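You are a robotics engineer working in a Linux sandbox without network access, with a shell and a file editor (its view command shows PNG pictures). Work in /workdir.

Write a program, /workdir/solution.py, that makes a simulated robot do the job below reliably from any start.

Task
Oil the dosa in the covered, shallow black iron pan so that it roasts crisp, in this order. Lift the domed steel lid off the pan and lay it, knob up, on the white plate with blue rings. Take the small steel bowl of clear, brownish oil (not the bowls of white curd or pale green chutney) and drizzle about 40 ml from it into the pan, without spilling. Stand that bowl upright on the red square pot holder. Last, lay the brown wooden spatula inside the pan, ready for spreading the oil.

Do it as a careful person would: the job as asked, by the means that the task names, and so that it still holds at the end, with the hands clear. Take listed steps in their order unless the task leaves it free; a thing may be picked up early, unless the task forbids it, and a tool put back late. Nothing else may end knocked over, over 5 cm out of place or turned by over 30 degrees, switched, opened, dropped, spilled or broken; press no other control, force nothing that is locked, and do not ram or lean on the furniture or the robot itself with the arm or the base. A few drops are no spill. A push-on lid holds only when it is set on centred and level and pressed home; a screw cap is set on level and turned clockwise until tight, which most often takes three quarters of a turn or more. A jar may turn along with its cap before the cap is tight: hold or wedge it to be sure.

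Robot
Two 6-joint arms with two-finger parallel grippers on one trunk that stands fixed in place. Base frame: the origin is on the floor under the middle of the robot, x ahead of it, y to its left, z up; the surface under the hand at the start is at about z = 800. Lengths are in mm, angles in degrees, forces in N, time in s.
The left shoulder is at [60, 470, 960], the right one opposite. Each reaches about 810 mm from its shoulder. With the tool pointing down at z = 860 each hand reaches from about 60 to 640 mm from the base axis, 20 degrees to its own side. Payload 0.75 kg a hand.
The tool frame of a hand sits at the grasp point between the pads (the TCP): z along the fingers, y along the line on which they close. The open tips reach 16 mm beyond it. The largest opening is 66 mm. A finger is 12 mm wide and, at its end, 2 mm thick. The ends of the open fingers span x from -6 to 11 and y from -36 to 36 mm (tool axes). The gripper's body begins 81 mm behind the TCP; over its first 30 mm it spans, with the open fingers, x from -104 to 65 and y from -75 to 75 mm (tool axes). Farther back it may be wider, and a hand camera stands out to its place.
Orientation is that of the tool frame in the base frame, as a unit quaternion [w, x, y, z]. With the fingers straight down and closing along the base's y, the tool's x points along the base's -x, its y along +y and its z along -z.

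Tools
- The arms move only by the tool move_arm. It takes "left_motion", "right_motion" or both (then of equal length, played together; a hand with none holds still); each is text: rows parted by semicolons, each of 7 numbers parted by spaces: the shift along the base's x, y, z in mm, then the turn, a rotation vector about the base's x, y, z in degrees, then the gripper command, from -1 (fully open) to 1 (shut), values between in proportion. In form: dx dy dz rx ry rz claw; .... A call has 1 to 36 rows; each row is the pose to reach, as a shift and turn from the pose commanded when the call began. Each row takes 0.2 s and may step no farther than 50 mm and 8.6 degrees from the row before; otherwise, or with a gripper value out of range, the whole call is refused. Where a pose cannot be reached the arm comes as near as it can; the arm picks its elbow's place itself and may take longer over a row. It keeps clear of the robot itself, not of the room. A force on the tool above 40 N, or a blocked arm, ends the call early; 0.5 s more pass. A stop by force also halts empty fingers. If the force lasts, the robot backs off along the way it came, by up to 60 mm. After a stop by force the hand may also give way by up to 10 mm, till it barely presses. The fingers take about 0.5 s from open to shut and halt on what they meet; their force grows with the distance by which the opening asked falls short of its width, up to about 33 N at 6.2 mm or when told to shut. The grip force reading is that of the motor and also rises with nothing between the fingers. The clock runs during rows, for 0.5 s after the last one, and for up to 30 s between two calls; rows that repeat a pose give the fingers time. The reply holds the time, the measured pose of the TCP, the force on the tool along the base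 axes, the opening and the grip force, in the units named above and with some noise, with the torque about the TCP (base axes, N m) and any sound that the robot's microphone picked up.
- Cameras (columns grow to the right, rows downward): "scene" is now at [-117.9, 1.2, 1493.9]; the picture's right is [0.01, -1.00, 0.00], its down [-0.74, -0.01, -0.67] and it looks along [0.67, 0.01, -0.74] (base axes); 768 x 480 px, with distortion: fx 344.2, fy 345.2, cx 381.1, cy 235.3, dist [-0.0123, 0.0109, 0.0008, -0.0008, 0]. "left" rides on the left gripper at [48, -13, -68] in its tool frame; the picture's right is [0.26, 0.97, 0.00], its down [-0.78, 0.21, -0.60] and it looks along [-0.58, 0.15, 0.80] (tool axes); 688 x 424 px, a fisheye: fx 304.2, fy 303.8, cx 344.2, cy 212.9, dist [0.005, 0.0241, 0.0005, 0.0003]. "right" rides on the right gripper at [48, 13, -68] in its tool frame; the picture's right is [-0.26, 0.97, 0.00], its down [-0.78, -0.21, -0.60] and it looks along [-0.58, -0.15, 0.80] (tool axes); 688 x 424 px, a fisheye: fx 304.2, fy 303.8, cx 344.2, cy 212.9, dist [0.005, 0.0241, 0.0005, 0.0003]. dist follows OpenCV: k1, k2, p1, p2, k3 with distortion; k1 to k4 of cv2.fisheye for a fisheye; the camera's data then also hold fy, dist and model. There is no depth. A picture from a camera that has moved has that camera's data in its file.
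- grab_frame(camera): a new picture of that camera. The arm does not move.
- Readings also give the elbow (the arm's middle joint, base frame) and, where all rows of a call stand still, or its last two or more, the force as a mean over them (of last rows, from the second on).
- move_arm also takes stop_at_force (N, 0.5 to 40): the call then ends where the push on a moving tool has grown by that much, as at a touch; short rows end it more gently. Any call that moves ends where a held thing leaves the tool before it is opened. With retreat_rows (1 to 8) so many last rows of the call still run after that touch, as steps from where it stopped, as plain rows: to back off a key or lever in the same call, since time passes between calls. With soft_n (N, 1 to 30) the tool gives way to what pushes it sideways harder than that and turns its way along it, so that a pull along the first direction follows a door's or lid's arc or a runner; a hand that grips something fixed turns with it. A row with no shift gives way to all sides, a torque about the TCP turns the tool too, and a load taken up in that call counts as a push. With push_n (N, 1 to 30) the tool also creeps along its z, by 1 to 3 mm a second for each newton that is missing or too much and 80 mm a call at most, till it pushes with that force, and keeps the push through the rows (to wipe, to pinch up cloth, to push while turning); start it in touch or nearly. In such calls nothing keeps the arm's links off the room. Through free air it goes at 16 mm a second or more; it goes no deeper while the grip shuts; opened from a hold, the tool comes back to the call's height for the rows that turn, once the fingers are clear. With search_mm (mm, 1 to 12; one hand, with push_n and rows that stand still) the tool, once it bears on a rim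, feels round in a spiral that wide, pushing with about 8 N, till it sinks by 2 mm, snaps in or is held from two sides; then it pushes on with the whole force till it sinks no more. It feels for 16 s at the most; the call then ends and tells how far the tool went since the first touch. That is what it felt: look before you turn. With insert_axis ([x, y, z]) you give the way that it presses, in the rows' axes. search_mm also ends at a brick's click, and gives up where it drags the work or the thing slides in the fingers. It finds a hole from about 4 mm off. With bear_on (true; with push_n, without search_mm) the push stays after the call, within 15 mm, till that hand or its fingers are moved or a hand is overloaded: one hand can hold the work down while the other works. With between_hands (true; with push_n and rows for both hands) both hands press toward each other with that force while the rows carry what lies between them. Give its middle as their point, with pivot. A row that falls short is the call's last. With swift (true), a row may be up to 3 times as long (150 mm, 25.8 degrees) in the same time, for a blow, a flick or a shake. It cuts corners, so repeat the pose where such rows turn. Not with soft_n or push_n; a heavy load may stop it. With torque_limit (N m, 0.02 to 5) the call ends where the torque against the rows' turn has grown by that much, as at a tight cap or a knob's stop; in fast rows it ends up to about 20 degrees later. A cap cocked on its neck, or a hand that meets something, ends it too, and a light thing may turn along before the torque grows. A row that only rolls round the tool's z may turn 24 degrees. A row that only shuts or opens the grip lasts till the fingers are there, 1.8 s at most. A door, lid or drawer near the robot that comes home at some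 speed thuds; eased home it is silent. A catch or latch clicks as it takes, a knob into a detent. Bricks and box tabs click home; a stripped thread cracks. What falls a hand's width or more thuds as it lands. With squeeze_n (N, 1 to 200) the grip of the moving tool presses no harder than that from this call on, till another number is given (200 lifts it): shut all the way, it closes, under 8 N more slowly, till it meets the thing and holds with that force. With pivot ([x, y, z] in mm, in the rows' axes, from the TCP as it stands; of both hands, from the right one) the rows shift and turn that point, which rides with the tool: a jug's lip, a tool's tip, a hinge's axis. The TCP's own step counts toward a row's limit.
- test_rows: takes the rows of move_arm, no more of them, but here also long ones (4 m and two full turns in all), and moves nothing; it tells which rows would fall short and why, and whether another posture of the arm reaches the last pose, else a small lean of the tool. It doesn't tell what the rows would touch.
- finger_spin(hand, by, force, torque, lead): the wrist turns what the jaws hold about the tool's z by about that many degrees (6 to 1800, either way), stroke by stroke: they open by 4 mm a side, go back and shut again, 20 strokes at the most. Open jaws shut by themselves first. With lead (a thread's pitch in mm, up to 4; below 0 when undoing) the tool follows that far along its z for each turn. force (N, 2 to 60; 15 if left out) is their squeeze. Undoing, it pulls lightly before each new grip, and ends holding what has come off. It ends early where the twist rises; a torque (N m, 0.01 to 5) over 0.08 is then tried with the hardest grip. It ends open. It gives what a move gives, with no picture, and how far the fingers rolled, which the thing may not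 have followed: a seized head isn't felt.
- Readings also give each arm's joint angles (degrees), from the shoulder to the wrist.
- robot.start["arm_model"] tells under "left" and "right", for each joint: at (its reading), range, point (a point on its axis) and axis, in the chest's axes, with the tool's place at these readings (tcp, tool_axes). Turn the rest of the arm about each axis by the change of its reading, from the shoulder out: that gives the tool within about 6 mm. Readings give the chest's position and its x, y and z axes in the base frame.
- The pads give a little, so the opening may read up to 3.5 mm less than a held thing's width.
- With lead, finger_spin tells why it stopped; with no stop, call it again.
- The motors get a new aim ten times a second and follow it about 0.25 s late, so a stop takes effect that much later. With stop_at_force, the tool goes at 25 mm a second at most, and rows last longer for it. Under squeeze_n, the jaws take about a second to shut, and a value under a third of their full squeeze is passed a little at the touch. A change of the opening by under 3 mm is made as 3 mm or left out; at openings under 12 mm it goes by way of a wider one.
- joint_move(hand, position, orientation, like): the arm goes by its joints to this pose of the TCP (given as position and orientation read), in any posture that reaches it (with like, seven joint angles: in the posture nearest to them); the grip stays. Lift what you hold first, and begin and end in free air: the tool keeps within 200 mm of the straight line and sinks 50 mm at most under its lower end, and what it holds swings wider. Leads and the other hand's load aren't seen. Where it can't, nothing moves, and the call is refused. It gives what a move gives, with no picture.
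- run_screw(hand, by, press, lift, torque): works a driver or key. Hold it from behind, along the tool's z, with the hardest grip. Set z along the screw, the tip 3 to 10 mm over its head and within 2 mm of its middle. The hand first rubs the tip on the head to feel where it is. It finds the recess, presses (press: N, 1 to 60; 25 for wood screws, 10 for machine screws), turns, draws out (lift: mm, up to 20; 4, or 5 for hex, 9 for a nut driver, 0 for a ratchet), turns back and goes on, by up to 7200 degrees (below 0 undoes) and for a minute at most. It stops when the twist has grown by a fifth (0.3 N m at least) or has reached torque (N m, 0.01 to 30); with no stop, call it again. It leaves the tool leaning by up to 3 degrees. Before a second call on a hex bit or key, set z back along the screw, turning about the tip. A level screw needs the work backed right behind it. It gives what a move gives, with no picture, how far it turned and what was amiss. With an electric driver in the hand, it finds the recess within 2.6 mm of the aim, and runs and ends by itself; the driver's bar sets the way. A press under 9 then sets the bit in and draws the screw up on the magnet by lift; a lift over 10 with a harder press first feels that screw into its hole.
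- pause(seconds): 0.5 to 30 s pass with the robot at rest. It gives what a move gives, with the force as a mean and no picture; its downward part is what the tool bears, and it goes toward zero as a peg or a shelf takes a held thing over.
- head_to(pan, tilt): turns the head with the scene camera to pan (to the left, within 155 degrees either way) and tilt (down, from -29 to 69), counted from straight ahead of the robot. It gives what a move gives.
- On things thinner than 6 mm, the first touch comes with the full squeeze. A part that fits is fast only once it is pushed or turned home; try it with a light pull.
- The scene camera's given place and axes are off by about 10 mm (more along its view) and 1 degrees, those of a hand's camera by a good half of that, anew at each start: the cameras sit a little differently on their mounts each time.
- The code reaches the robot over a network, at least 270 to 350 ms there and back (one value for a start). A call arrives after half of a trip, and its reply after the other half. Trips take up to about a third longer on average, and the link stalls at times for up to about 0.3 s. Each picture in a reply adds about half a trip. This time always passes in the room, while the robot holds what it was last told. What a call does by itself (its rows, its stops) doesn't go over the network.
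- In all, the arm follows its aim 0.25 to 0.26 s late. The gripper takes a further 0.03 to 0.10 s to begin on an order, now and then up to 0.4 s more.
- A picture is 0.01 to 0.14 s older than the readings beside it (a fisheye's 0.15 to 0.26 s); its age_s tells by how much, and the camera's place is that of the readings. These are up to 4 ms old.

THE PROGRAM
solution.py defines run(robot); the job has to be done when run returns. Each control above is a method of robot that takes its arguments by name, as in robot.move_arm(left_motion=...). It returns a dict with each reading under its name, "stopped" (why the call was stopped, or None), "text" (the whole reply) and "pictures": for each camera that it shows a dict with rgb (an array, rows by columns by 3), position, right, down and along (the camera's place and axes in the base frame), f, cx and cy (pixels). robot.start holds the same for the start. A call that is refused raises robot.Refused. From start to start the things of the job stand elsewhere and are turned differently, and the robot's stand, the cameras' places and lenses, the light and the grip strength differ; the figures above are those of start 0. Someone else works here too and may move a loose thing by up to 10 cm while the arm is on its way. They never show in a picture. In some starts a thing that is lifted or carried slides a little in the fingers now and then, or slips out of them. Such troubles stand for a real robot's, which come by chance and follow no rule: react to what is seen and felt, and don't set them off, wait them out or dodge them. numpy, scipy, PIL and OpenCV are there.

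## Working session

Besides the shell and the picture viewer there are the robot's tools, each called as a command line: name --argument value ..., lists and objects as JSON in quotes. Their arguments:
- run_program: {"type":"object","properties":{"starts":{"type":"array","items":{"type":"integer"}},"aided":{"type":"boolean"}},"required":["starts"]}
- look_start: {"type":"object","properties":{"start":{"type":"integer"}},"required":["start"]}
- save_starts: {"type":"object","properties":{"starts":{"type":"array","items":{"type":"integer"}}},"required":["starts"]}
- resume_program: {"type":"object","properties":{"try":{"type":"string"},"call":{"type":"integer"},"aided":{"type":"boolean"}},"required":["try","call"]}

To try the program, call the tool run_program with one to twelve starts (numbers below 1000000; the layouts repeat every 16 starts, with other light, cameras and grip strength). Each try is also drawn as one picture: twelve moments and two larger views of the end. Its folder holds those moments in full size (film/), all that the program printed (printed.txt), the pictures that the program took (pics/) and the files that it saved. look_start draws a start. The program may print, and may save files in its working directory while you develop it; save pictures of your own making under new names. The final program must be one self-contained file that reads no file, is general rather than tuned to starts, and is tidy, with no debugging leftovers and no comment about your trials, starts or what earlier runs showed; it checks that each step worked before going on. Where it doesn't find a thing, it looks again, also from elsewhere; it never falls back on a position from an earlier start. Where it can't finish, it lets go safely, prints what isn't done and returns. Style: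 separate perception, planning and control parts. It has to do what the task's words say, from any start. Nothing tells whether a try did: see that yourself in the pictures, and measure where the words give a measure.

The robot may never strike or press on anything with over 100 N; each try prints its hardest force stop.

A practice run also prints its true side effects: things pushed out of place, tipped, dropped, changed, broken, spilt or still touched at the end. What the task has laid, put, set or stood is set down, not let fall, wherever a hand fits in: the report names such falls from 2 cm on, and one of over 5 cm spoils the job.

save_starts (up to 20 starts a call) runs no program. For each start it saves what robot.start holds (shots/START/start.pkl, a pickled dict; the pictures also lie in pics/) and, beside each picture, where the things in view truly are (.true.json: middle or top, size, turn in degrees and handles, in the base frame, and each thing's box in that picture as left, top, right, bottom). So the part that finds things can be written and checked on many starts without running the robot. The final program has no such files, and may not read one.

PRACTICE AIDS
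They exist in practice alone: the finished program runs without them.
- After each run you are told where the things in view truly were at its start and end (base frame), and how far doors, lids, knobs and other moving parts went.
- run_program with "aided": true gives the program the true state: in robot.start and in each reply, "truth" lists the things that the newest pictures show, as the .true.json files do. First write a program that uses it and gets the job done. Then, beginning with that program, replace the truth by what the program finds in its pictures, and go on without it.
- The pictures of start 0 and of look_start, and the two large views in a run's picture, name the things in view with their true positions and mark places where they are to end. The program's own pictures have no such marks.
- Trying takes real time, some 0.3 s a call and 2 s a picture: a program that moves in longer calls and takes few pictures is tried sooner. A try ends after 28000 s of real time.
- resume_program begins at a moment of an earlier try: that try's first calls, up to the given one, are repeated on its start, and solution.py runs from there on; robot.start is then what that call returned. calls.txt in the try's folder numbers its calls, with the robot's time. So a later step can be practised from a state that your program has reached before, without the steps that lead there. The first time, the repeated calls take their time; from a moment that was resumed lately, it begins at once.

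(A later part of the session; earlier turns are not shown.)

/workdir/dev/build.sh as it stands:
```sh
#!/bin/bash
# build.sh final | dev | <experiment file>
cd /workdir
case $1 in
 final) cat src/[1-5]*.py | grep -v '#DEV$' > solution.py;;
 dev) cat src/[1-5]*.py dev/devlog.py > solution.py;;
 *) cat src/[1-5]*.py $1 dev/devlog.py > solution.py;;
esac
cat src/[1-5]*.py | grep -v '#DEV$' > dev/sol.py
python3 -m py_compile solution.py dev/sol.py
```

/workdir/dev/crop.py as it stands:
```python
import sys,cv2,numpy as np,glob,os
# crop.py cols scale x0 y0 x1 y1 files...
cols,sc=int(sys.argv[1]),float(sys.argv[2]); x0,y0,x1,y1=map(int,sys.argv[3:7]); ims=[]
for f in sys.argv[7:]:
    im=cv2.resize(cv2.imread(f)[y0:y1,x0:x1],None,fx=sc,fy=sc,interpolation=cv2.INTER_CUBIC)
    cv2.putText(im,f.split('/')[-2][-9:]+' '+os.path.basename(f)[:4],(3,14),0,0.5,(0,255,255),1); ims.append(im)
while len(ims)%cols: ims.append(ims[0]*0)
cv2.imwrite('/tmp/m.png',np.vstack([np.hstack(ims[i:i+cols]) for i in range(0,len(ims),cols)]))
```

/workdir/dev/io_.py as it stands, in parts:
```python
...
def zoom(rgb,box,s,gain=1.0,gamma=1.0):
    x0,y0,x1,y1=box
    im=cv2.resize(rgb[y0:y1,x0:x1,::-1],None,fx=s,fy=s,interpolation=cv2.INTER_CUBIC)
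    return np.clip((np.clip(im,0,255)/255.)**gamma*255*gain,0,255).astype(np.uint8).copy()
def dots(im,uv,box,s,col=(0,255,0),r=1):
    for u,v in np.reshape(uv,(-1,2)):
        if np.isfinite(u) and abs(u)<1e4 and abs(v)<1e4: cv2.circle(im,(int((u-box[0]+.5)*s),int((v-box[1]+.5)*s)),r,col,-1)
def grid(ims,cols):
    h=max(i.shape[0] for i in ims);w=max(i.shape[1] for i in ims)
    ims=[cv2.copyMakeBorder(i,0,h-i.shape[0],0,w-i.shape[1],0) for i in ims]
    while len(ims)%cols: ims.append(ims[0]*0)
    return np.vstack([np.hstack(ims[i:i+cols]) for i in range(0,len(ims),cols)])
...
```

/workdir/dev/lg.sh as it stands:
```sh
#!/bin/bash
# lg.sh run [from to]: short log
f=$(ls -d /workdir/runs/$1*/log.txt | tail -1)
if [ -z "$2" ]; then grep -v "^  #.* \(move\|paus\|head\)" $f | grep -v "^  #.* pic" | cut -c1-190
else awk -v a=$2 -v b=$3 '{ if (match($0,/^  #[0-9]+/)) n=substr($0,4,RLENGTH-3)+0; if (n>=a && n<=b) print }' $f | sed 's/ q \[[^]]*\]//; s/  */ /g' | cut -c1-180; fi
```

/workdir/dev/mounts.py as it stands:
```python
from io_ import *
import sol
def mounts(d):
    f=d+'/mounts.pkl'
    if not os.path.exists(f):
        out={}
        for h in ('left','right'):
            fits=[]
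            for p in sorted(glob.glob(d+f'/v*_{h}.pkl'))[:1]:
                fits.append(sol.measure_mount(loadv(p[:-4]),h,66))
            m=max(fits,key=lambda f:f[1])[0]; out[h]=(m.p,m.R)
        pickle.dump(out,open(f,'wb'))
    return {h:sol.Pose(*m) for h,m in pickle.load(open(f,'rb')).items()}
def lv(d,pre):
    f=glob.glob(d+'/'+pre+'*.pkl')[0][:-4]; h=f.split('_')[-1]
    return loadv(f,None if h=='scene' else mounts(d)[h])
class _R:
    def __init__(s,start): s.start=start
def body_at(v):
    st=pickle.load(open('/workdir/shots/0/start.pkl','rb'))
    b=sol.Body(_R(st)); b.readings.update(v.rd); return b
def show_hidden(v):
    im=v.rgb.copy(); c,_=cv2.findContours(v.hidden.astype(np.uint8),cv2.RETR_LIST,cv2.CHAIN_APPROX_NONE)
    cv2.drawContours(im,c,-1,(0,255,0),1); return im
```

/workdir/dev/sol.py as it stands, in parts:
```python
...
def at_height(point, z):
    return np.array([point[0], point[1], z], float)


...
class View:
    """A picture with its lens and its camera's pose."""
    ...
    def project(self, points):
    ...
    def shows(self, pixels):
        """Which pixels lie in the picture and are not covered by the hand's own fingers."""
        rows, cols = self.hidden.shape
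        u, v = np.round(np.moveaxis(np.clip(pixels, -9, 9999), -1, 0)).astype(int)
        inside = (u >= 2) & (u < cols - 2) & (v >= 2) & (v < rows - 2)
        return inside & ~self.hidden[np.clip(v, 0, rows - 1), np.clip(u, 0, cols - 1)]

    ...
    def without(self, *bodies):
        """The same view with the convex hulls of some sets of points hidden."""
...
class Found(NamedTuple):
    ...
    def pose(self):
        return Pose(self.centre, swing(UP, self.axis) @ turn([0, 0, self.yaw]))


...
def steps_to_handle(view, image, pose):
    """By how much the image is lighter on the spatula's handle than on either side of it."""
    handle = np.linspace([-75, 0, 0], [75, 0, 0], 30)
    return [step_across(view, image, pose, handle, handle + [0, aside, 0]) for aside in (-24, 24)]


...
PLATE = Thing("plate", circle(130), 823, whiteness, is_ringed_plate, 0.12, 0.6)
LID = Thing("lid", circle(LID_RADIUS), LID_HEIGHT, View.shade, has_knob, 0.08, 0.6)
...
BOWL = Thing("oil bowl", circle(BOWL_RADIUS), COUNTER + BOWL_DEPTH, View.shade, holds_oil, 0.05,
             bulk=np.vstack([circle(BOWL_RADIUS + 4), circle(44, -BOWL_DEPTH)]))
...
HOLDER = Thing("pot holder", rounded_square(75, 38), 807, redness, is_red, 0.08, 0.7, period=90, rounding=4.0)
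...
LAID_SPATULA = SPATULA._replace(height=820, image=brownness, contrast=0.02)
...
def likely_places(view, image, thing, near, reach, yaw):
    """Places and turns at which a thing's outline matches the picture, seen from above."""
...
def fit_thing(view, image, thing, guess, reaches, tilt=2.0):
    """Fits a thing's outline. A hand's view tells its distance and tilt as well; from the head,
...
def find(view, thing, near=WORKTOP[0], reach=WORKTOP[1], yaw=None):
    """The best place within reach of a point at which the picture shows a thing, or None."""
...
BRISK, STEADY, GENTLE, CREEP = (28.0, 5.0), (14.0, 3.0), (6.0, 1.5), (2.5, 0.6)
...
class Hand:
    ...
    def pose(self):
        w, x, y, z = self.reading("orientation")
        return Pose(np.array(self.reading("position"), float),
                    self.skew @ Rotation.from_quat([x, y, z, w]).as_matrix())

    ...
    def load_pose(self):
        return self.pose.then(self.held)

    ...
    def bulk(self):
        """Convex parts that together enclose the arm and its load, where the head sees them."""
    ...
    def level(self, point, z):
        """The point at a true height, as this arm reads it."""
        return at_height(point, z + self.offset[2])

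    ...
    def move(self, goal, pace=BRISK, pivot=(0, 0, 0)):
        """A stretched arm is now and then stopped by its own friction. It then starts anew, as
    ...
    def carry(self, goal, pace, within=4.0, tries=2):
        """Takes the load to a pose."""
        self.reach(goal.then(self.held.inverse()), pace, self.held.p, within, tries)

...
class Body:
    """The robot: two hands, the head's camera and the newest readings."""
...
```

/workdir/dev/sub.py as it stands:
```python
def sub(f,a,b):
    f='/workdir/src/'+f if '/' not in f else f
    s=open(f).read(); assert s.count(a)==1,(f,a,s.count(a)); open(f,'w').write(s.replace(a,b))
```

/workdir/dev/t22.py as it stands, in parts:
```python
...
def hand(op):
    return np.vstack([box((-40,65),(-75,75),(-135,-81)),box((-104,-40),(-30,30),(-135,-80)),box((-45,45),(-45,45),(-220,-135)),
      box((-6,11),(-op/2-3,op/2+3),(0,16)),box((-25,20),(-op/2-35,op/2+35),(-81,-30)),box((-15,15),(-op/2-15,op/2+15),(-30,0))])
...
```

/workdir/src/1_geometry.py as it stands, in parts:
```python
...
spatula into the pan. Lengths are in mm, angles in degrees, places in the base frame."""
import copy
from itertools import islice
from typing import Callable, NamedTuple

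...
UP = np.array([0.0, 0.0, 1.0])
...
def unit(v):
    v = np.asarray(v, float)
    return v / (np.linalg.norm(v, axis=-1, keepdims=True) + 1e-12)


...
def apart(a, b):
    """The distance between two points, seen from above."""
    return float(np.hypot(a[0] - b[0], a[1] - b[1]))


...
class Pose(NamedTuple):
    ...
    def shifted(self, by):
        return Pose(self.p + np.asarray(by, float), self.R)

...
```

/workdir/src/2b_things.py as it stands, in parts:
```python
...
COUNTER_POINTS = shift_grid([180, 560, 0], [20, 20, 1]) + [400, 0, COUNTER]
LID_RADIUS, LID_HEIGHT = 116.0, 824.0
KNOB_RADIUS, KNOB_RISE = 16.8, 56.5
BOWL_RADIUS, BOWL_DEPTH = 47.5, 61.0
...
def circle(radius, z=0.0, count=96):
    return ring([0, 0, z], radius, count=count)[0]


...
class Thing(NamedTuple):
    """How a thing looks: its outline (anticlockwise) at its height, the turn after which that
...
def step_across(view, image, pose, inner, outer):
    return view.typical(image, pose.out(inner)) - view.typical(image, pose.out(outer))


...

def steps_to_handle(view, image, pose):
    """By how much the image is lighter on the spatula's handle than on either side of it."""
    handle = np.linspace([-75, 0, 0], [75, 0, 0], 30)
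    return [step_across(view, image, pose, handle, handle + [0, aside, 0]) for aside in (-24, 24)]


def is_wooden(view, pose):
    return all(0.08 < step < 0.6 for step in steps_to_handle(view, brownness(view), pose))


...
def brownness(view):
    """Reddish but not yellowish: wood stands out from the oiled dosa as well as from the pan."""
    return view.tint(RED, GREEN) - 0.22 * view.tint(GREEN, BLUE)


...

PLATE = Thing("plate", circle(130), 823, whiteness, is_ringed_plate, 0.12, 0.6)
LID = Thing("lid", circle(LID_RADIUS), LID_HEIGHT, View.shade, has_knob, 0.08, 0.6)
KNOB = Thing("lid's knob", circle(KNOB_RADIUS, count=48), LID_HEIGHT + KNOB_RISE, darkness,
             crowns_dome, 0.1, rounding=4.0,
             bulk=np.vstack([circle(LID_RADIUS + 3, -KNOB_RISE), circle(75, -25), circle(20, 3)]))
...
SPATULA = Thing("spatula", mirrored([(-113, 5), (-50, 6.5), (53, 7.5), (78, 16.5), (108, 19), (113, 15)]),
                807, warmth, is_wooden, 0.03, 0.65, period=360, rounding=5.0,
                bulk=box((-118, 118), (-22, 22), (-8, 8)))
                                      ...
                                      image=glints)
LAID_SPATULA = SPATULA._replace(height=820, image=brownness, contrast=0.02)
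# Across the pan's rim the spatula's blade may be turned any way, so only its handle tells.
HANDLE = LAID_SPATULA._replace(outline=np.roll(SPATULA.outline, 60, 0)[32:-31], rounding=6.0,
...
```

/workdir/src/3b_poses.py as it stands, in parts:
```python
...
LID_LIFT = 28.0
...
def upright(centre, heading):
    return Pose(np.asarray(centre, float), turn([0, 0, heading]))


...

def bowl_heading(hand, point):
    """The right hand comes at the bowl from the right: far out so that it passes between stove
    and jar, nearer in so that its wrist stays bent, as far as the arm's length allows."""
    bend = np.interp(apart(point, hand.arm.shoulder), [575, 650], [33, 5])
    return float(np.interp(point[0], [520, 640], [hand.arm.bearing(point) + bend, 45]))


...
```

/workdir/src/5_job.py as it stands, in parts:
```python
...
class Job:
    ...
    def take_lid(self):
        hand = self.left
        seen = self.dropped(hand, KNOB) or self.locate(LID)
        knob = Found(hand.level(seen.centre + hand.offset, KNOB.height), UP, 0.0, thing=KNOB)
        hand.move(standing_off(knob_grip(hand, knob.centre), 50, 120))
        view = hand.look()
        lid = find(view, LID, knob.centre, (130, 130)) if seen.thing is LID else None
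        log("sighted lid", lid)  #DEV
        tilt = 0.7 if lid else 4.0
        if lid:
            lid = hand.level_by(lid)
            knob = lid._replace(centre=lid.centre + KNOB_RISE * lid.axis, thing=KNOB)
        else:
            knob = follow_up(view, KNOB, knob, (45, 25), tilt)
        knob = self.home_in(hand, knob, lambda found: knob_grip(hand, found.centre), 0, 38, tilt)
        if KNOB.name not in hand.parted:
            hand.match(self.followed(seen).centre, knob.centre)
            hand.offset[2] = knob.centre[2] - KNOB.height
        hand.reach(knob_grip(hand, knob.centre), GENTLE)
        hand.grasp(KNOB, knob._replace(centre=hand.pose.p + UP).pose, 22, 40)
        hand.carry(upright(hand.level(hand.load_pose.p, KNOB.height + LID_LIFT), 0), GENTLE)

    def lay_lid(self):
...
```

```bash
cd /workdir; dev/lg.sh 028_start33 | tail -22 | cut -c1-170; grep -A12 "DROP spatula" runs/028_start43/log.txt | grep "pic scene" | tail -3 | cut -c1-150;  grep -A30 "DROP spatula" runs/028_start33/log.txt | grep "pic scene" | tail -4 | cut -c1-150; grep "pic scene" runs/028_start33/log.txt | tail -12 | cut -c1-150
```

```text
TROUBLE test drop of spatula
followed pan with the dosa <[388.4 -41.  806. ] tilt [-0.  -0.1] sup 0.73 yaw 0>
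dropped spatula <[382.5 -72.9 820. ] tilt [-0. -0.] sup 0.72 yaw 55>
handle <[394.9 -94.8 824.3] tilt [3.6 4.4] sup 0.72 yaw 51> <[394.2 -87.8 829.4] tilt [3.9 4.8] sup 0.96 yaw 52>
handle <[391.1 -91.8 824.3] tilt [3.6 4.4] sup 0.72 yaw 52> <[388.1 -96.  828.7] tilt [5.7 6.3] sup 0.93 yaw 52>
in hand <[378.7 -65.  849.3] tilt [0. 0.] sup 0.64 yaw 51> [402.8 -63.7 849.3] [ 14.6 -23.8   0. ]
followed pan with the dosa <[391.5 -40.1 806. ] tilt [-0.1 -0.1] sup 0.86 yaw 0>
in hand <[388.1 -41.4 850.3] tilt [0. 0.] sup 0.63 yaw 53> [413.  -38.7 850.3] [24.1  1.3  0. ]
followed pan with the dosa <[390.2 -40.1 806. ] tilt [-0.  -0.1] sup 0.84 yaw 0>
followed pan with the dosa <[388.6 -40.6 806. ] tilt [-0.  -0.1] sup 0.71 yaw 0>
dropped spatula <[423.9  -2.7 820. ] tilt [0. 0.] sup 0.67 yaw 49>
handle <[443.5  -1.6 824.9] tilt [-3.5 -4.5] sup 0.67 yaw 53> <[437.8   0.3 839. ] tilt [-1.9 -3.2] sup 0.52 yaw 53>
handle <[439.    1.9 824.9] tilt [-3.5 -4.5] sup 0.67 yaw 53> <[450.4  -3.8 821.7] tilt [-5.1 -5.6] sup 0.38 yaw 48>
TROUBLE the spatula is not where it was seen
followed pan with the dosa <[388.6 -40.8 806. ] tilt [-0.  -0.1] sup 0.72 yaw 0>
dropped spatula <[398.4 -31.4 820. ] tilt [-0. -0.] sup 0.78 yaw 50>
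handle <[419.9 -29.8 823.2] tilt [-2.6 -3.4] sup 0.78 yaw 53> <[403.1 -46.1 827.5] tilt [-0.9 -1.9] sup 0.95 yaw 52>
handle <[417.5 -27.8 823.2] tilt [-2.6 -3.4] sup 0.78 yaw 52> <[414.5 -32.3 830.5] tilt [-0.5 -1.7] sup 0.72 yaw 52>
in hand <[385.6 -50.3 848.5] tilt [0. 0.] sup 0.62 yaw 53> [414.2 -37.8 848.5] [24.9  2.7  0. ]
followed pan with the dosa <[390.9 -44.7 806. ] tilt [ 0.  -0.1] sup 0.90 yaw 0>
in hand <[388.2 -40.  847.2] tilt [0. 0.] sup 0.56 yaw 55> [417.4 -27.2 847.2] [28.6 12.4  0. ]
followed pan with the dosa <[391.6 -42.8 806. ] tilt [-0.  -0.1] sup 0.87 yaw 0>
  #202 pic scene ('steel pan', [463.0, 424.0, 851.0], 4) ('wooden sp', [379.0, -2.0, 823.0], 5)
  #204 pic scene ('steel pan', [463.0, 424.0, 851.0], 4) ('wooden sp', [379.0, -2.0, 823.0], 5)
  #206 pic scene ('steel pan', [463.0, 424.0, 851.0], 4) ('wooden sp', [379.0, -2.0, 823.0], 5)
  #209 pic scene ('steel pan', [390.0, 456.0, 832.0], 0) ('wooden sp', [382.0, -103.0, 824.0], 8)
  #210 pic scene ('steel pan', [390.0, 456.0, 832.0], 0) ('wooden sp', [382.0, -103.0, 824.0], 8)
  #212 pic scene ('steel pan', [390.0, 456.0, 832.0], 0) ('wooden sp', [382.0, -103.0, 824.0], 8)
  #214 pic scene ('steel pan', [390.0, 456.0, 832.0], 0) ('wooden sp', [382.0, -103.0, 824.0], 8)
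  #212 pic scene ('steel pan', [390.0, 456.0, 832.0], 0) ('wooden sp', [382.0, -103.0, 824.0], 8)
  #214 pic scene ('steel pan', [390.0, 456.0, 832.0], 0) ('wooden sp', [382.0, -103.0, 824.0], 8)
  #232 pic scene ('steel pan', [390.0, 456.0, 832.0], 0) ('wooden sp', [392.0, -73.0, 847.0], 2)
  #235 pic scene ('steel pan', [390.0, 456.0, 832.0], 0) ('wooden sp', [403.0, -49.0, 849.0], 3)
  #240 pic scene ('steel pan', [390.0, 456.0, 832.0], 0) ('wooden sp', [401.0, -48.0, 822.0], 1)
  #241 pic scene ('steel pan', [390.0, 456.0, 832.0], 0) ('wooden sp', [401.0, -48.0, 822.0], 1)
  #242 pic scene ('steel pan', [390.0, 456.0, 832.0], 0) ('wooden sp', [401.0, -48.0, 822.0], 1)
  #253 pic scene ('steel pan', [390.0, 456.0, 832.0], 0) ('wooden sp', [401.0, -48.0, 822.0], 1)
  #254 pic scene ('steel pan', [390.0, 456.0, 832.0], 0) ('wooden sp', [401.0, -48.0, 822.0], 1)
  #273 pic scene ('steel pan', [390.0, 456.0, 832.0], 0) ('wooden sp', [397.0, -57.0, 850.0], 4)
  #276 pic scene ('steel pan', [390.0, 456.0, 832.0], 0) ('wooden sp', [400.0, -46.0, 849.0], 4)
  #281 pic scene ('steel pan', [390.0, 456.0, 832.0], 0) ('wooden sp', [399.0, -48.0, 822.0], 1)
```

```bash
cd /workdir; python3 dev/crop.py 4 2.6 310 200 470 360 runs/028_start33/v240_scene.png runs/028_start33/v281_scene.png runs/028_start33/v210_scene.png runs/028_start43/v202_scene.png; cat > dev/t82.py <<'E'
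from mounts import *
from sol import *
import sol
def fm(x): return None if x is None else f'<{x.centre} tilt {x.axis[:2]*57.3} sup {x.support:.2f} yaw {x.yaw:.0f}>'
for d,n,near in (('028_start33','v240',(388,-41)),('028_start33','v281',(388,-41)),('028_start33','v210',(370,-90)),('028_start43','v202',(394,2))):
    v=lv('runs/'+d,n); th=LAID_SPATULA; im=th.image(v); print(d,n,v.truth['wooden spatula'])
    pl=likely_places(v,im,th,at_height(near,820),(125,125),None)
    for p in pl[:4]:
        f=fit_thing(v,im,th,p,(5,3,2,1.5))
        print('   ',fm(p),np.round(steps_to_handle(v,im,p.pose),2).tolist(),fm(f),np.round(steps_to_handle(v,im,f.pose),2).tolist())
E
python3 -c "import sys; sys.path.insert(0,'dev'); exec(open('dev/t82.py').read())"
```

```text
028_start33 v240 {'name': 'wooden spatula', 'centre': [401.0, -48.0, 822.0], 'size': [227.0, 39.0, 15.0], 'yaw': 52.0, 'tilt': 1, 'foot_top_z': [815.0, 830.0]}
    <[389. -40. 820.] tilt [0. 0.] sup 0.68 yaw 48> [0.08, 0.08] <[391.  -39.6 820. ] tilt [-0.1 -0. ] sup 0.84 yaw 51> [0.07, 0.08]
    <[403. -24. 820.] tilt [0. 0.] sup 0.45 yaw 48> [0.1, 0.1] <[391.4 -39.1 820. ] tilt [-0.1 -0. ] sup 0.84 yaw 51> [0.07, 0.08]
    <[377. -56. 820.] tilt [0. 0.] sup 0.44 yaw 48> [0.06, 0.06] <[390.6 -40.  820. ] tilt [-0. -0.] sup 0.84 yaw 51> [0.07, 0.08]
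    <[471. -52. 820.] tilt [0. 0.] sup 0.41 yaw 102> [0.08, -0.01] <[470.1 -50.8 820. ] tilt [0. 0.] sup 0.32 yaw 101> [0.08, -0.01]
028_start33 v281 {'name': 'wooden spatula', 'centre': [399.0, -48.0, 822.0], 'size': [227.0, 39.0, 15.0], 'yaw': 52.0, 'tilt': 1, 'foot_top_z': [814.0, 831.0]}
    <[391. -36. 820.] tilt [0. 0.] sup 0.66 yaw 48> [0.08, 0.08] <[389.5 -38.8 820. ] tilt [-0. -0.] sup 0.84 yaw 52> [0.07, 0.08]
    <[379. -52. 820.] tilt [0. 0.] sup 0.43 yaw 54> [0.07, 0.08] <[389.1 -39.2 820. ] tilt [-0. -0.] sup 0.81 yaw 52> [0.07, 0.08]
    <[475. -48. 820.] tilt [0. 0.] sup 0.42 yaw 108> [0.07, -0.02] <[471.8 -49.6 820. ] tilt [ 0. -0.] sup 0.32 yaw 106> [0.09, -0.01]
    <[403. -20. 820.] tilt [0. 0.] sup 0.38 yaw 48> [0.11, 0.1] <[389.9 -38.3 820. ] tilt [-0. -0.] sup 0.84 yaw 52> [0.07, 0.08]
028_start33 v210 {'name': 'wooden spatula', 'centre': [382.0, -103.0, 824.0], 'size': [227.0, 39.0, 15.0], 'yaw': 52.0, 'tilt': 8, 'foot_top_z': [801.0, 847.0]}
    <[365. -99. 820.] tilt [0. 0.] sup 0.67 yaw 54> [0.09, 0.09] <[ 367.4 -100.8  820. ] tilt [0. 0.] sup 0.76 yaw 57> [0.08, 0.07]
    <[383. -75. 820.] tilt [0. 0.] sup 0.46 yaw 240> [0.08, 0.08] <[383.1 -72.9 820. ] tilt [0. 0.] sup 0.47 yaw 243> [0.08, 0.08]
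    <[387. -53. 820.] tilt [0. 0.] sup 0.44 yaw 60> [0.07, 0.08] <[392.1 -58.3 820. ] tilt [0. 0.] sup 0.52 yaw 62> [0.08, 0.08]
    <[403. -31. 820.] tilt [0. 0.] sup 0.43 yaw 246> [0.07, 0.07] <[405.4 -31.7 820. ] tilt [ 0. -0.] sup 0.41 yaw 246> [0.07, 0.08]
028_start43 v202 {'name': 'wooden spatula', 'centre': [379.0, -2.0, 823.0], 'size': [227.0, 39.0, 15.0], 'yaw': -124.0, 'tilt': 5, 'foot_top_z': [806.0, 839.0]}
    <[393.   5. 820.] tilt [0. 0.] sup 0.62 yaw 240> [0.07, 0.07] <[393.2   5.9 820. ] tilt [-0. -0.] sup 0.58 yaw 238> [0.07, 0.07]
    <[421. -29. 820.] tilt [0. 0.] sup 0.43 yaw 210> [-0.01, 0.09] <[422.9 -29.7 820. ] tilt [-0.  0.] sup 0.38 yaw 210> [-0.01, 0.09]
    <[431. -63. 820.] tilt [0. 0.] sup 0.42 yaw 186> [0.0, 0.01] <[430.7 -58.5 820. ] tilt [0. 0.] sup 0.34 yaw 190> [-0.02, 0.01]
    <[327.  11. 820.] tilt [0. 0.] sup 0.42 yaw 282> [0.07, -0.0] <[322.1  13.8 820. ] tilt [0. 0.] sup 0.32 yaw 286> [0.07, -0.01]
```

View /tmp/m.png

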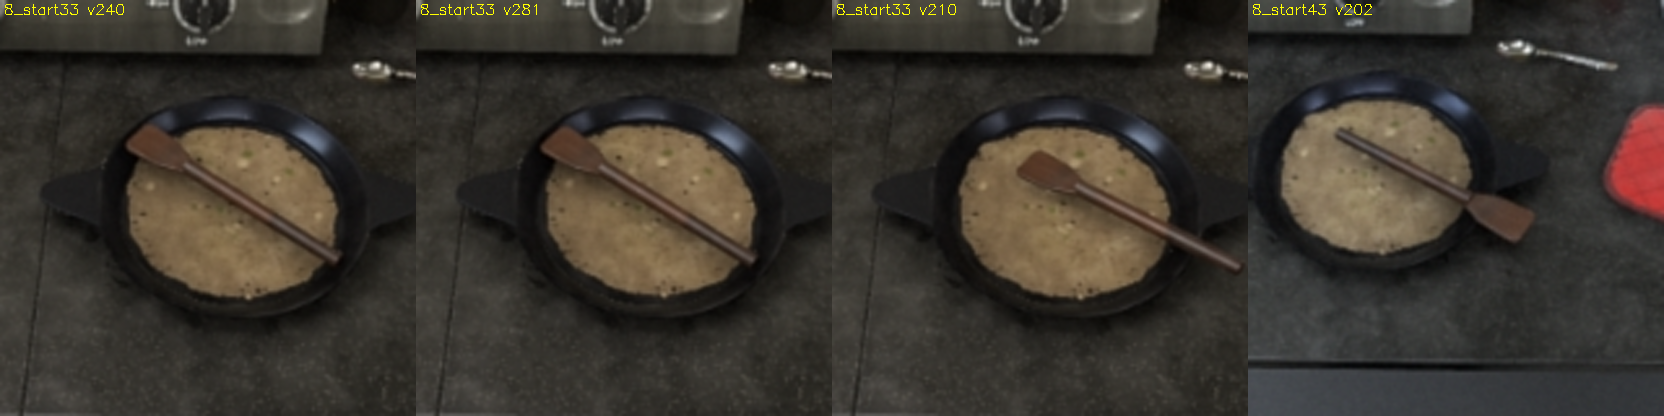

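```bash
cd /workdir; python3 - <<'E'
import sys; sys.path.insert(0,'dev')
from sub import sub
sub('2b_things.py', '''def steps_to_handle(view, image, pose):
    """By how much the image is lighter on the spatula's handle than on either side of it."""
    handle = np.linspace([-75, 0, 0], [75, 0, 0], 30)
    return [step_across(view, image, pose, handle, handle + [0, aside, 0]) for aside in (-24, 24)]


def is_wooden(view, pose):
    return all(0.08 < step < 0.6 for step in steps_to_handle(view, brownness(view), pose))
''', '''def is_wooden(view, pose, least=0.08):
    """Browner along the handle than on either side of it."""
    handle, image = np.linspace([-75, 0, 0], [75, 0, 0], 30), brownness(view)
    return all(least < step_across(view, image, pose, handle, handle + [0, aside, 0]) < 0.6
               for aside in (-24, 24))
''')
sub('2b_things.py', '''LAID_SPATULA = SPATULA._replace(height=820, image=brownness, contrast=0.02)
''', '''LAID_SPATULA = SPATULA._replace(height=820, image=brownness, contrast=0.02, least_support=0.55,
                                looks_right=partial(is_wooden, least=0.03))
''')
sub('1_geometry.py', 'import copy\n', 'import copy\nfrom functools import partial\n')
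sub('3b_poses.py', '''def bowl_heading(hand, point):''', '''def out_from_under(lid, plate):
    """The shift that frees a lid which has slid under the plate's rim."""
    away = unit((lid.centre - plate) * [1, 1, 0])
    overlap = LID_RADIUS + PLATE_RADIUS + 12 - apart(lid.centre - KNOB_RISE * lid.axis, plate)
    return overlap * away + 6 * UP if overlap > 0 and lid.axis @ away < -0.05 else np.zeros(3)


def bowl_heading(hand, point):''')
sub('2b_things.py', 'LID_RADIUS, LID_HEIGHT = 116.0, 824.0\n', 'PLATE_RADIUS = 130.0\nLID_RADIUS, LID_HEIGHT = 116.0, 824.0\n')
sub('2b_things.py', 'PLATE = Thing("plate", circle(130), 823', 'PLATE = Thing("plate", circle(PLATE_RADIUS), 823')
sub('5_job.py', '''        hand.carry(upright(hand.level(hand.load_pose.p, KNOB.height + LID_LIFT), 0), GENTLE)
''', '''        if not lid:
            hand.move(hand.pose.shifted(out_from_under(knob, self.plate.centre + hand.offset)), GENTLE)
        hand.carry(upright(hand.level(hand.load_pose.p, KNOB.height + LID_LIFT), 0), GENTLE)
''')
E
grep -n steps_to_handle src/*.py; dev/lg.sh 028_start33 30 42 | cut -c1-150; ls shots | tr '\n' ' '; ls dev/*.py | tr '\n' ' '
```

```text
 #30 move l 16 t 68.5 [356.3, 100.3, 990.0] hd -50.8 lean 14.1 yz -2.7 F [-8.4, 12.0, -1.3] w 66.0 0.0 
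 #31 pic left ('steel pan', [393.0, 53.0, 852.0], 10) ('wooden sp', [234.0, -386.0, 807.0], 0)
sighted lid None
 #32 move l 8 t 72.1 [391.2, 56.3, 915.2] hd -51.5 lean 14.7 yz -2.9 F [-11.0, 12.1, 0.0] w 66.0 0.0 
 #33 pic left ('steel pan', [393.0, 53.0, 852.0], 10) ('wooden sp', [234.0, -386.0, 807.0], 0)
homing lid's knob <[394.7 61.8 879.3] tilt [1.2 9.1] sup 0.90 yaw 0>
 #34 move l 8 t 75.7 [396.9, 62.1, 879.7] hd -50.5 lean 15.3 yz -2.8 F [1.5, -2.8, 6.1] w 66.0 0.0 
 #35 move l 2 t 77.0 [394.1, 63.1, 877.1] hd -50.6 lean 14.7 yz -3.2 F [-6.7, 9.3, 1.7] w 66.0 0.2 
 #36 move l 3 t 78.9 [393.7, 63.2, 876.5] hd -50.7 lean 14.4 yz -3.0 F [-6.2, 8.3, 1.2] w 29.9 33.5 
 #37 move l 8 t 81.5 [392.4, 62.1, 904.3] hd -51.1 lean 8.5 yz 3.3 F [-12.3, 15.9, -5.2] w 29.9 32.9 
MOVED 38 dinner plate [380.0, 274.0, 827.0] [380.0, 296.0, 831.0] -90.0 -89.0
 #38 move l 5 t 83.4 [391.9, 102.4, 901.3] hd -51.1 lean 7.9 yz 3.7 F [13.8, -18.3, -4.9] w 29.9 32.8 
MOVED 39 dinner plate [380.0, 296.0, 831.0] [379.0, 339.0, 834.0] -89.0 -89.0
 #39 move l 5 t 85.4 [391.5, 145.5, 909.5] hd -51.0 lean 8.4 yz 3.5 F [13.9, -15.1, -4.7] w 29.9 33.1 
MOVED 40 dinner plate [379.0, 339.0, 834.0] [378.0, 365.0, 833.0] -89.0 -89.0
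 #40 move l 3 t 86.9 [390.1, 170.7, 908.1] hd -51.0 lean 8.5 yz 3.5 F [13.8, -14.0, -5.0] w 29.9 32.7 
DROP lid's knob [390.5 170.4 909.7]
 #41 move l 3 t 88.7 [390.4, 171.0, 912.0] hd -51.1 lean 9.1 yz 3.7 F [11.6, -11.9, -3.0] w 37.7 0.1 
 #42 move l 3 t 90.3 [391.3, 171.6, 912.4] hd -51.0 lean 9.3 yz 3.6 F [11.7, -12.1, -1.7] w 0.0 25.2 
TROUBLE test drop of lid's knob
0 1 10 11 12 13 14 15 2 3 4 5 6 7 8 9 dev/base.py dev/crop.py dev/devlog.py dev/e1.py dev/e10.py dev/e2.py dev/e20.py dev/e21.py dev/e22.py dev/e23.py dev/e24.py dev/e3.py dev/e4.py dev/e5.py dev/e6.py dev/e7.py dev/e8.py dev/e9.py dev/grips.py dev/io_.py dev/mont.py dev/mounts.py dev/sol.py dev/sol_old.py dev/sub.py dev/t1.py dev/t10.py dev/t11.py dev/t12.py dev/t13.py dev/t14.py dev/t15.py dev/t16.py dev/t2.py dev/t20.py dev/t21.py dev/t22.py dev/t23.py dev/t24.py dev/t25.py dev/t26.py dev/t27.py dev/t3.py dev/t30.py dev/t31.py dev/t32.py dev/t33.py dev/t4.py dev/t40.py dev/t41.py dev/t42.py dev/t43.py dev/t44.py dev/t45.py dev/t46.py dev/t47.py dev/t48.py dev/t49.py dev/t5.py dev/t50.py dev/t51.py dev/t52.py dev/t53.py dev/t54.py dev/t55.py dev/t6.py dev/t7.py dev/t70.py dev/t71.py dev/t72.py dev/t73.py dev/t74.py dev/t75.py dev/t76.py dev/t8.py dev/t80.py dev/t81.py dev/t82.py dev/t9.py dev/t_hyst.py dev/t_ik.py dev/unwrap.py 
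```

save_starts --starts '[1000,1001,1002,1003,1004,1005,1006,1007,1008,1009,1010,1011,1012,1013,1014,1015,1016,1017,1018,1019]'

```text
shots/1000: start.pkl, pics/000_scene.true.json, pics/000_right.true.json, pics/000_left.true.json
shots/1001: start.pkl, pics/000_scene.true.json, pics/000_right.true.json, pics/000_left.true.json
shots/1002: start.pkl, pics/000_scene.true.json, pics/000_right.true.json, pics/000_left.true.json
shots/1003: start.pkl, pics/000_scene.true.json, pics/000_right.true.json, pics/000_left.true.json
shots/1004: start.pkl, pics/000_scene.true.json, pics/000_right.true.json, pics/000_left.true.json
shots/1005: start.pkl, pics/000_scene.true.json, pics/000_right.true.json, pics/000_left.true.json
shots/1006: start.pkl, pics/000_scene.true.json, pics/000_right.true.json, pics/000_left.true.json
shots/1007: start.pkl, pics/000_scene.true.json, pics/000_right.true.json, pics/000_left.true.json
shots/1008: start.pkl, pics/000_scene.true.json, pics/000_right.true.json, pics/000_left.true.json
shots/1009: start.pkl, pics/000_scene.true.json, pics/000_right.true.json, pics/000_left.true.json
shots/1010: start.pkl, pics/000_scene.true.json, pics/000_right.true.json, pics/000_left.true.json
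shots/1011: start.pkl, pics/000_scene.true.json, pics/000_right.true.json, pics/000_left.true.json
shots/1012: start.pkl, pics/000_scene.true.json, pics/000_right.true.json, pics/000_left.true.json
shots/1013: start.pkl, pics/000_scene.true.json, pics/000_right.true.json, pics/000_left.true.json
shots/1014: start.pkl, pics/000_scene.true.json, pics/000_right.true.json, pics/000_left.true.json
shots/1015: start.pkl, pics/000_scene.true.json, pics/000_right.true.json, pics/000_left.true.json
shots/1016: start.pkl, pics/000_scene.true.json, pics/000_right.true.json, pics/000_left.true.json
shots/1017: start.pkl, pics/000_scene.true.json, pics/000_right.true.json, pics/000_left.true.json
shots/1018: start.pkl, pics/000_scene.true.json, pics/000_right.true.json, pics/000_left.true.json
shots/1019: start.pkl, pics/000_scene.true.json, pics/000_right.true.json, pics/000_left.true.json
```

save_starts --starts '[1020,1021,1022,1023,1024,1025,1026,1027,1028,1029,1030,1031,1032,1033,1034,1035,1036,1037,1038,1039]'

```text
shots/1020: start.pkl, pics/000_scene.true.json, pics/000_right.true.json, pics/000_left.true.json
shots/1021: start.pkl, pics/000_scene.true.json, pics/000_right.true.json, pics/000_left.true.json
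shots/1022: start.pkl, pics/000_scene.true.json, pics/000_right.true.json, pics/000_left.true.json
shots/1023: start.pkl, pics/000_scene.true.json, pics/000_right.true.json, pics/000_left.true.json
shots/1024: start.pkl, pics/000_scene.true.json, pics/000_right.true.json, pics/000_left.true.json
shots/1025: start.pkl, pics/000_scene.true.json, pics/000_right.true.json, pics/000_left.true.json
shots/1026: start.pkl, pics/000_scene.true.json, pics/000_right.true.json, pics/000_left.true.json
shots/1027: start.pkl, pics/000_scene.true.json, pics/000_right.true.json, pics/000_left.true.json
shots/1028: start.pkl, pics/000_scene.true.json, pics/000_right.true.json, pics/000_left.true.json
shots/1029: start.pkl, pics/000_scene.true.json, pics/000_right.true.json, pics/000_left.true.json
shots/1030: start.pkl, pics/000_scene.true.json, pics/000_right.true.json, pics/000_left.true.json
shots/1031: start.pkl, pics/000_scene.true.json, pics/000_right.true.json, pics/000_left.true.json
shots/1032: start.pkl, pics/000_scene.true.json, pics/000_right.true.json, pics/000_left.true.json
shots/1033: start.pkl, pics/000_scene.true.json, pics/000_right.true.json, pics/000_left.true.json
shots/1034: start.pkl, pics/000_scene.true.json, pics/000_right.true.json, pics/000_left.true.json
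shots/1035: start.pkl, pics/000_scene.true.json, pics/000_right.true.json, pics/000_left.true.json
shots/1036: start.pkl, pics/000_scene.true.json, pics/000_right.true.json, pics/000_left.true.json
shots/1037: start.pkl, pics/000_scene.true.json, pics/000_right.true.json, pics/000_left.true.json
shots/1038: start.pkl, pics/000_scene.true.json, pics/000_right.true.json, pics/000_left.true.json
shots/1039: start.pkl, pics/000_scene.true.json, pics/000_right.true.json, pics/000_left.true.json
```

```bash
cd /workdir; dev/build.sh dev >/dev/null; cat > dev/t83.py <<'E'
import pickle, json, glob, numpy as np
from sol import *
from multiprocessing import Pool
TH=(('dinner plate',PLATE),('steel pan lid',LID),('steel oil bowl',BOWL),('pot holder',HOLDER),('wooden spatula',SPATULA))
def one(s):
    st=pickle.load(open(f'shots/{s}/start.pkl','rb')); v=View(st['pictures']['scene'])
    tr=json.load(open(f'shots/{s}/pics/000_scene.true.json')); tr=tr if isinstance(tr,list) else tr.get('things',tr)
    tr={o['name']:o for o in tr}
    b=Body(type('R',(),{'start':st})); hid=v.without(*b.left.bulk(),*b.right.bulk())
    out=f'{s} L{s%16:<2} lum {np.median(v.rgb):3.0f}'
    for n,th in TH:
        f=find(v,th); t=tr.get(n)
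        vis=hid.shows(v.project(at_height(t['centre'],th.height)+circle(np.abs(th.outline).max()*0.8))).mean() if t else 0
        out+=f' | {n.split()[-1][:4]} '+('%4.0f %.2f'%(apart(f.centre,t['centre']) if t else -1,f.support) if f else 'NONE     ')+' v%.1f'%vis
    return out
with Pool(2) as p:
    for o in p.imap(one,range(1000,1040)): print(o)
E
sed -i 's/^with Pool/if True:\n  with Pool/; s/^    for o in p.imap/      for o in p.imap/' dev/t83.py; PYTHONPATH=dev OMP_NUM_THREADS=1 python3 dev/t83.py
```

```text
Traceback (most recent call last):
  File "/workdir/dev/t83.py", line 2, in <module>
    from sol import *
  File "/workdir/dev/sol.py", line 8, in <module>
    import cv2
ModuleNotFoundError: No module named 'cv2'
```

```bash
cd /workdir; PYTHONPATH=dev:$PYTHONPATH OMP_NUM_THREADS=1 python3 dev/t83.py
```

```text
1000 L8  lum  86 | plat   22 1.00 v1.0 | lid   20 0.96 v1.0 | bowl   16 0.80 v1.0 | hold   14 0.99 v1.0 | spat   20 1.00 v1.0
1001 L9  lum  87 | plat   13 1.00 v1.0 | lid   16 1.00 v1.0 | bowl   26 0.61 v1.0 | hold   19 1.00 v1.0 | spat   24 1.00 v1.0
1002 L10 lum  73 | plat   14 1.00 v1.0 | lid    5 0.98 v1.0 | bowl    4 0.79 v1.0 | hold   22 1.00 v1.0 | spat   13 0.99 v1.0
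1003 L11 lum  75 | plat   18 1.00 v1.0 | lid   22 0.99 v1.0 | bowl   28 0.76 v1.0 | hold   35 1.00 v1.0 | spat   26 0.99 v1.0
1004 L12 lum  59 | plat   12 1.00 v1.0 | lid   21 0.96 v1.0 | bowl  234 0.65 v1.0 | hold   36 1.00 v1.0 | spat   36 1.00 v1.0
1005 L13 lum  72 | plat   16 1.00 v1.0 | lid   16 1.00 v1.0 | bowl   22 0.74 v1.0 | hold   30 1.00 v1.0 | spat   18 0.93 v1.0
1006 L14 lum  67 | plat    8 1.00 v1.0 | lid   16 0.97 v1.0 | bowl   20 0.80 v1.0 | hold   14 1.00 v1.0 | spat   24 0.98 v1.0
1007 L15 lum  83 | plat    6 1.00 v1.0 | lid    8 0.97 v1.0 | bowl NONE      v1.0 | hold   20 1.00 v1.0 | spat   20 1.00 v1.0
1008 L0  lum  67 | plat   16 1.00 v1.0 | lid   11 0.95 v0.9 | bowl NONE      v0.0 | hold   16 0.93 v0.9 | spat   11 0.94 v1.0
1009 L1  lum  66 | plat   15 1.00 v1.0 | lid   10 0.99 v1.0 | bowl   15 0.71 v1.0 | hold    7 1.00 v1.0 | spat   10 1.00 v1.0
1010 L2  lum  71 | plat   32 1.00 v0.9 | lid   22 0.96 v0.8 | bowl   37 0.62 v0.2 | hold   34 0.92 v0.7 | spat   15 0.98 v1.0
1011 L3  lum  62 | plat    8 1.00 v1.0 | lid    7 0.96 v1.0 | bowl   15 0.67 v0.5 | hold    6 1.00 v1.0 | spat    9 0.97 v1.0
1012 L4  lum  66 | plat    4 1.00 v1.0 | lid   11 0.96 v1.0 | bowl   23 0.80 v1.0 | hold   19 1.00 v1.0 | spat   24 1.00 v1.0
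1013 L5  lum  74 | plat   20 1.00 v1.0 | lid   23 0.95 v0.9 | bowl   30 0.70 v1.0 | hold   14 0.99 v1.0 | spat   19 0.99 v1.0
1014 L6  lum  73 | plat   11 1.00 v1.0 | lid    6 1.00 v1.0 | bowl    2 0.80 v1.0 | hold    7 1.00 v1.0 | spat   10 0.99 v1.0
1015 L7  lum  72 | plat   41 1.00 v1.0 | lid   45 1.00 v1.0 | bowl   62 0.84 v1.0 | hold   46 1.00 v1.0 | spat   41 0.94 v1.0
1016 L8  lum  76 | plat   26 1.00 v1.0 | lid   25 0.99 v1.0 | bowl   41 0.58 v0.5 | hold   44 1.00 v1.0 | spat   26 0.99 v1.0
1017 L9  lum  73 | plat  310 1.00 v1.0 | lid   14 0.98 v1.0 | bowl   39 0.56 v0.9 | hold   11 1.00 v1.0 | spat    7 0.99 v1.0
1018 L10 lum  64 | plat    9 1.00 v1.0 | lid    9 0.98 v1.0 | bowl   15 0.57 v1.0 | hold   24 1.00 v1.0 | spat   13 1.00 v1.0
1019 L11 lum  79 | plat   23 1.00 v1.0 | lid   23 1.00 v1.0 | bowl  619 0.52 v0.0 | hold   33 1.00 v1.0 | spat   16 0.99 v1.0
1020 L12 lum  61 | plat   25 1.00 v1.0 | lid   31 0.97 v1.0 | bowl   34 0.73 v1.0 | hold   43 1.00 v1.0 | spat   35 0.99 v1.0
1021 L13 lum  68 | plat    2 1.00 v1.0 | lid    8 0.98 v1.0 | bowl  338 0.51 v0.3 | hold   26 1.00 v1.0 | spat   14 0.93 v1.0
1022 L14 lum  74 | plat   11 1.00 v1.0 | lid   12 0.93 v0.8 | bowl   28 0.73 v1.0 | hold   25 1.00 v1.0 | spat   15 0.95 v1.0
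1023 L15 lum  66 | plat   29 1.00 v1.0 | lid   27 0.98 v1.0 | bowl   31 0.79 v0.8 | hold   34 0.99 v1.0 | spat   23 1.00 v1.0
1024 L0  lum  77 | plat   12 1.00 v1.0 | lid   19 0.96 v0.8 | bowl   31 0.78 v0.6 | hold   21 0.96 v0.9 | spat   23 0.95 v1.0
1025 L1  lum  64 | plat   28 1.00 v1.0 | lid   19 0.98 v1.0 | bowl   18 0.66 v1.0 | hold   26 1.00 v1.0 | spat   18 0.99 v1.0
1026 L2  lum  71 | plat    3 1.00 v1.0 | lid    5 1.00 v1.0 | bowl   91 0.69 v1.0 | hold   25 1.00 v1.0 | spat   13 1.00 v1.0
1027 L3  lum  72 | plat   40 1.00 v1.0 | lid   28 0.99 v1.0 | bowl   49 0.65 v1.0 | hold   13 1.00 v1.0 | spat   19 1.00 v1.0
1028 L4  lum  62 | plat   15 1.00 v1.0 | lid   19 0.98 v1.0 | bowl   28 0.82 v1.0 | hold   34 1.00 v1.0 | spat   16 0.99 v1.0
1029 L5  lum  77 | plat   19 1.00 v1.0 | lid   15 0.99 v1.0 | bowl   22 0.61 v1.0 | hold   30 1.00 v1.0 | spat   17 0.97 v1.0
1030 L6  lum  70 | plat   15 1.00 v1.0 | lid   19 0.97 v1.0 | bowl   51 0.52 v1.0 | hold   23 1.00 v1.0 | spat   34 0.99 v1.0
1031 L7  lum  72 | plat   13 1.00 v1.0 | lid   12 1.00 v1.0 | bowl    7 0.65 v1.0 | hold   13 1.00 v1.0 | spat    9 0.99 v1.0
1032 L8  lum  73 | plat   13 1.00 v1.0 | lid    6 0.99 v1.0 | bowl   13 0.75 v0.9 | hold   13 1.00 v1.0 | spat    6 0.98 v1.0
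1033 L9  lum  80 | plat   11 1.00 v1.0 | lid   19 0.95 v1.0 | bowl  152 0.52 v0.4 | hold   37 1.00 v1.0 | spat   26 1.00 v1.0
1034 L10 lum  74 | plat   18 1.00 v1.0 | lid   23 0.98 v1.0 | bowl   36 0.78 v1.0 | hold   39 1.00 v1.0 | spat   24 0.99 v1.0
1035 L11 lum  61 | plat   20 1.00 v1.0 | lid   22 0.97 v0.9 | bowl  333 0.50 v0.2 | hold   36 1.00 v1.0 | spat   22 1.00 v1.0
1036 L12 lum  66 | plat    7 1.00 v1.0 | lid    4 0.95 v1.0 | bowl    3 0.69 v0.6 | hold   11 1.00 v1.0 | spat    2 0.98 v1.0
1037 L13 lum  69 | plat   10 1.00 v1.0 | lid   12 0.94 v1.0 | bowl   12 0.91 v1.0 | hold   22 1.00 v1.0 | spat    8 0.93 v1.0
1038 L14 lum  66 | plat    9 1.00 v1.0 | lid    4 1.00 v1.0 | bowl    5 0.74 v1.0 | hold   11 1.00 v1.0 | spat    4 0.99 v1.0
1039 L15 lum  70 | plat   23 1.00 v1.0 | lid   16 0.97 v0.9 | bowl  330 0.53 v0.0 | hold   29 1.00 v1.0 | spat   14 1.00 v1.0
```

```bash
cd /workdir; cat > dev/t84.py <<'E'
import pickle, json, glob, numpy as np
from io_ import *
from sol import *
def load(s):
    st=pickle.load(open(f'shots/{s}/start.pkl','rb')); v=View(st['pictures']['scene'])
    tr=json.load(open(f'shots/{s}/pics/000_scene.true.json')); tr=tr if isinstance(tr,list) else tr.get('things',tr)
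    return v,{o['name']:o for o in tr}
if __name__=='__main__':
  ims=[]
  for s,n,th in ((1004,'steel oil bowl',BOWL),(1007,'steel oil bowl',BOWL),(1026,'steel oil bowl',BOWL),(1017,'dinner plate',PLATE)):
    v,tr=load(s); f=find(v,th); im=zoom(v.rgb,(0,0,768,480),1.1)
    if f: dots(im,v.project(f.pose.out(th.outline)),(0,0),1.1)
    print(s,tr[n],f and f.centre)
    ims.append(im)
  cv2.imwrite('/tmp/m.png',grid(ims,2))
E
PYTHONPATH=dev:$PYTHONPATH python3 dev/t84.py
```

```text
1004 {'name': 'steel oil bowl', 'centre': [688.0, -166.0, 831.0], 'size': [96.0, 94.0, 62.0], 'yaw': -90.0, 'tilt': 0, 'foot_top_z': [800.0, 862.0], 'box': [406, 185, 436, 215]} [765.  55. 861.]
1007 {'name': 'steel oil bowl', 'centre': [688.0, -116.0, 831.0], 'size': [96.0, 94.0, 62.0], 'yaw': -90.0, 'tilt': 0, 'foot_top_z': [800.0, 862.0], 'box': [437, 139, 468, 171]} None
1026 {'name': 'steel oil bowl', 'centre': [738.0, -166.0, 831.0], 'size': [96.0, 94.0, 62.0], 'yaw': -90.0, 'tilt': 0, 'foot_top_z': [800.0, 862.0], 'box': [391, 173, 419, 200]} [ 714.9 -254.2  861. ]
1017 {'name': 'dinner plate', 'centre': [380.0, 320.0, 812.0], 'size': [260.0, 260.0, 24.0], 'yaw': -90.0, 'tilt': 0, 'foot_top_z': [800.0, 824.0], 'box': [219, 184, 335, 273]} [408.9  11.5 823. ]
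```

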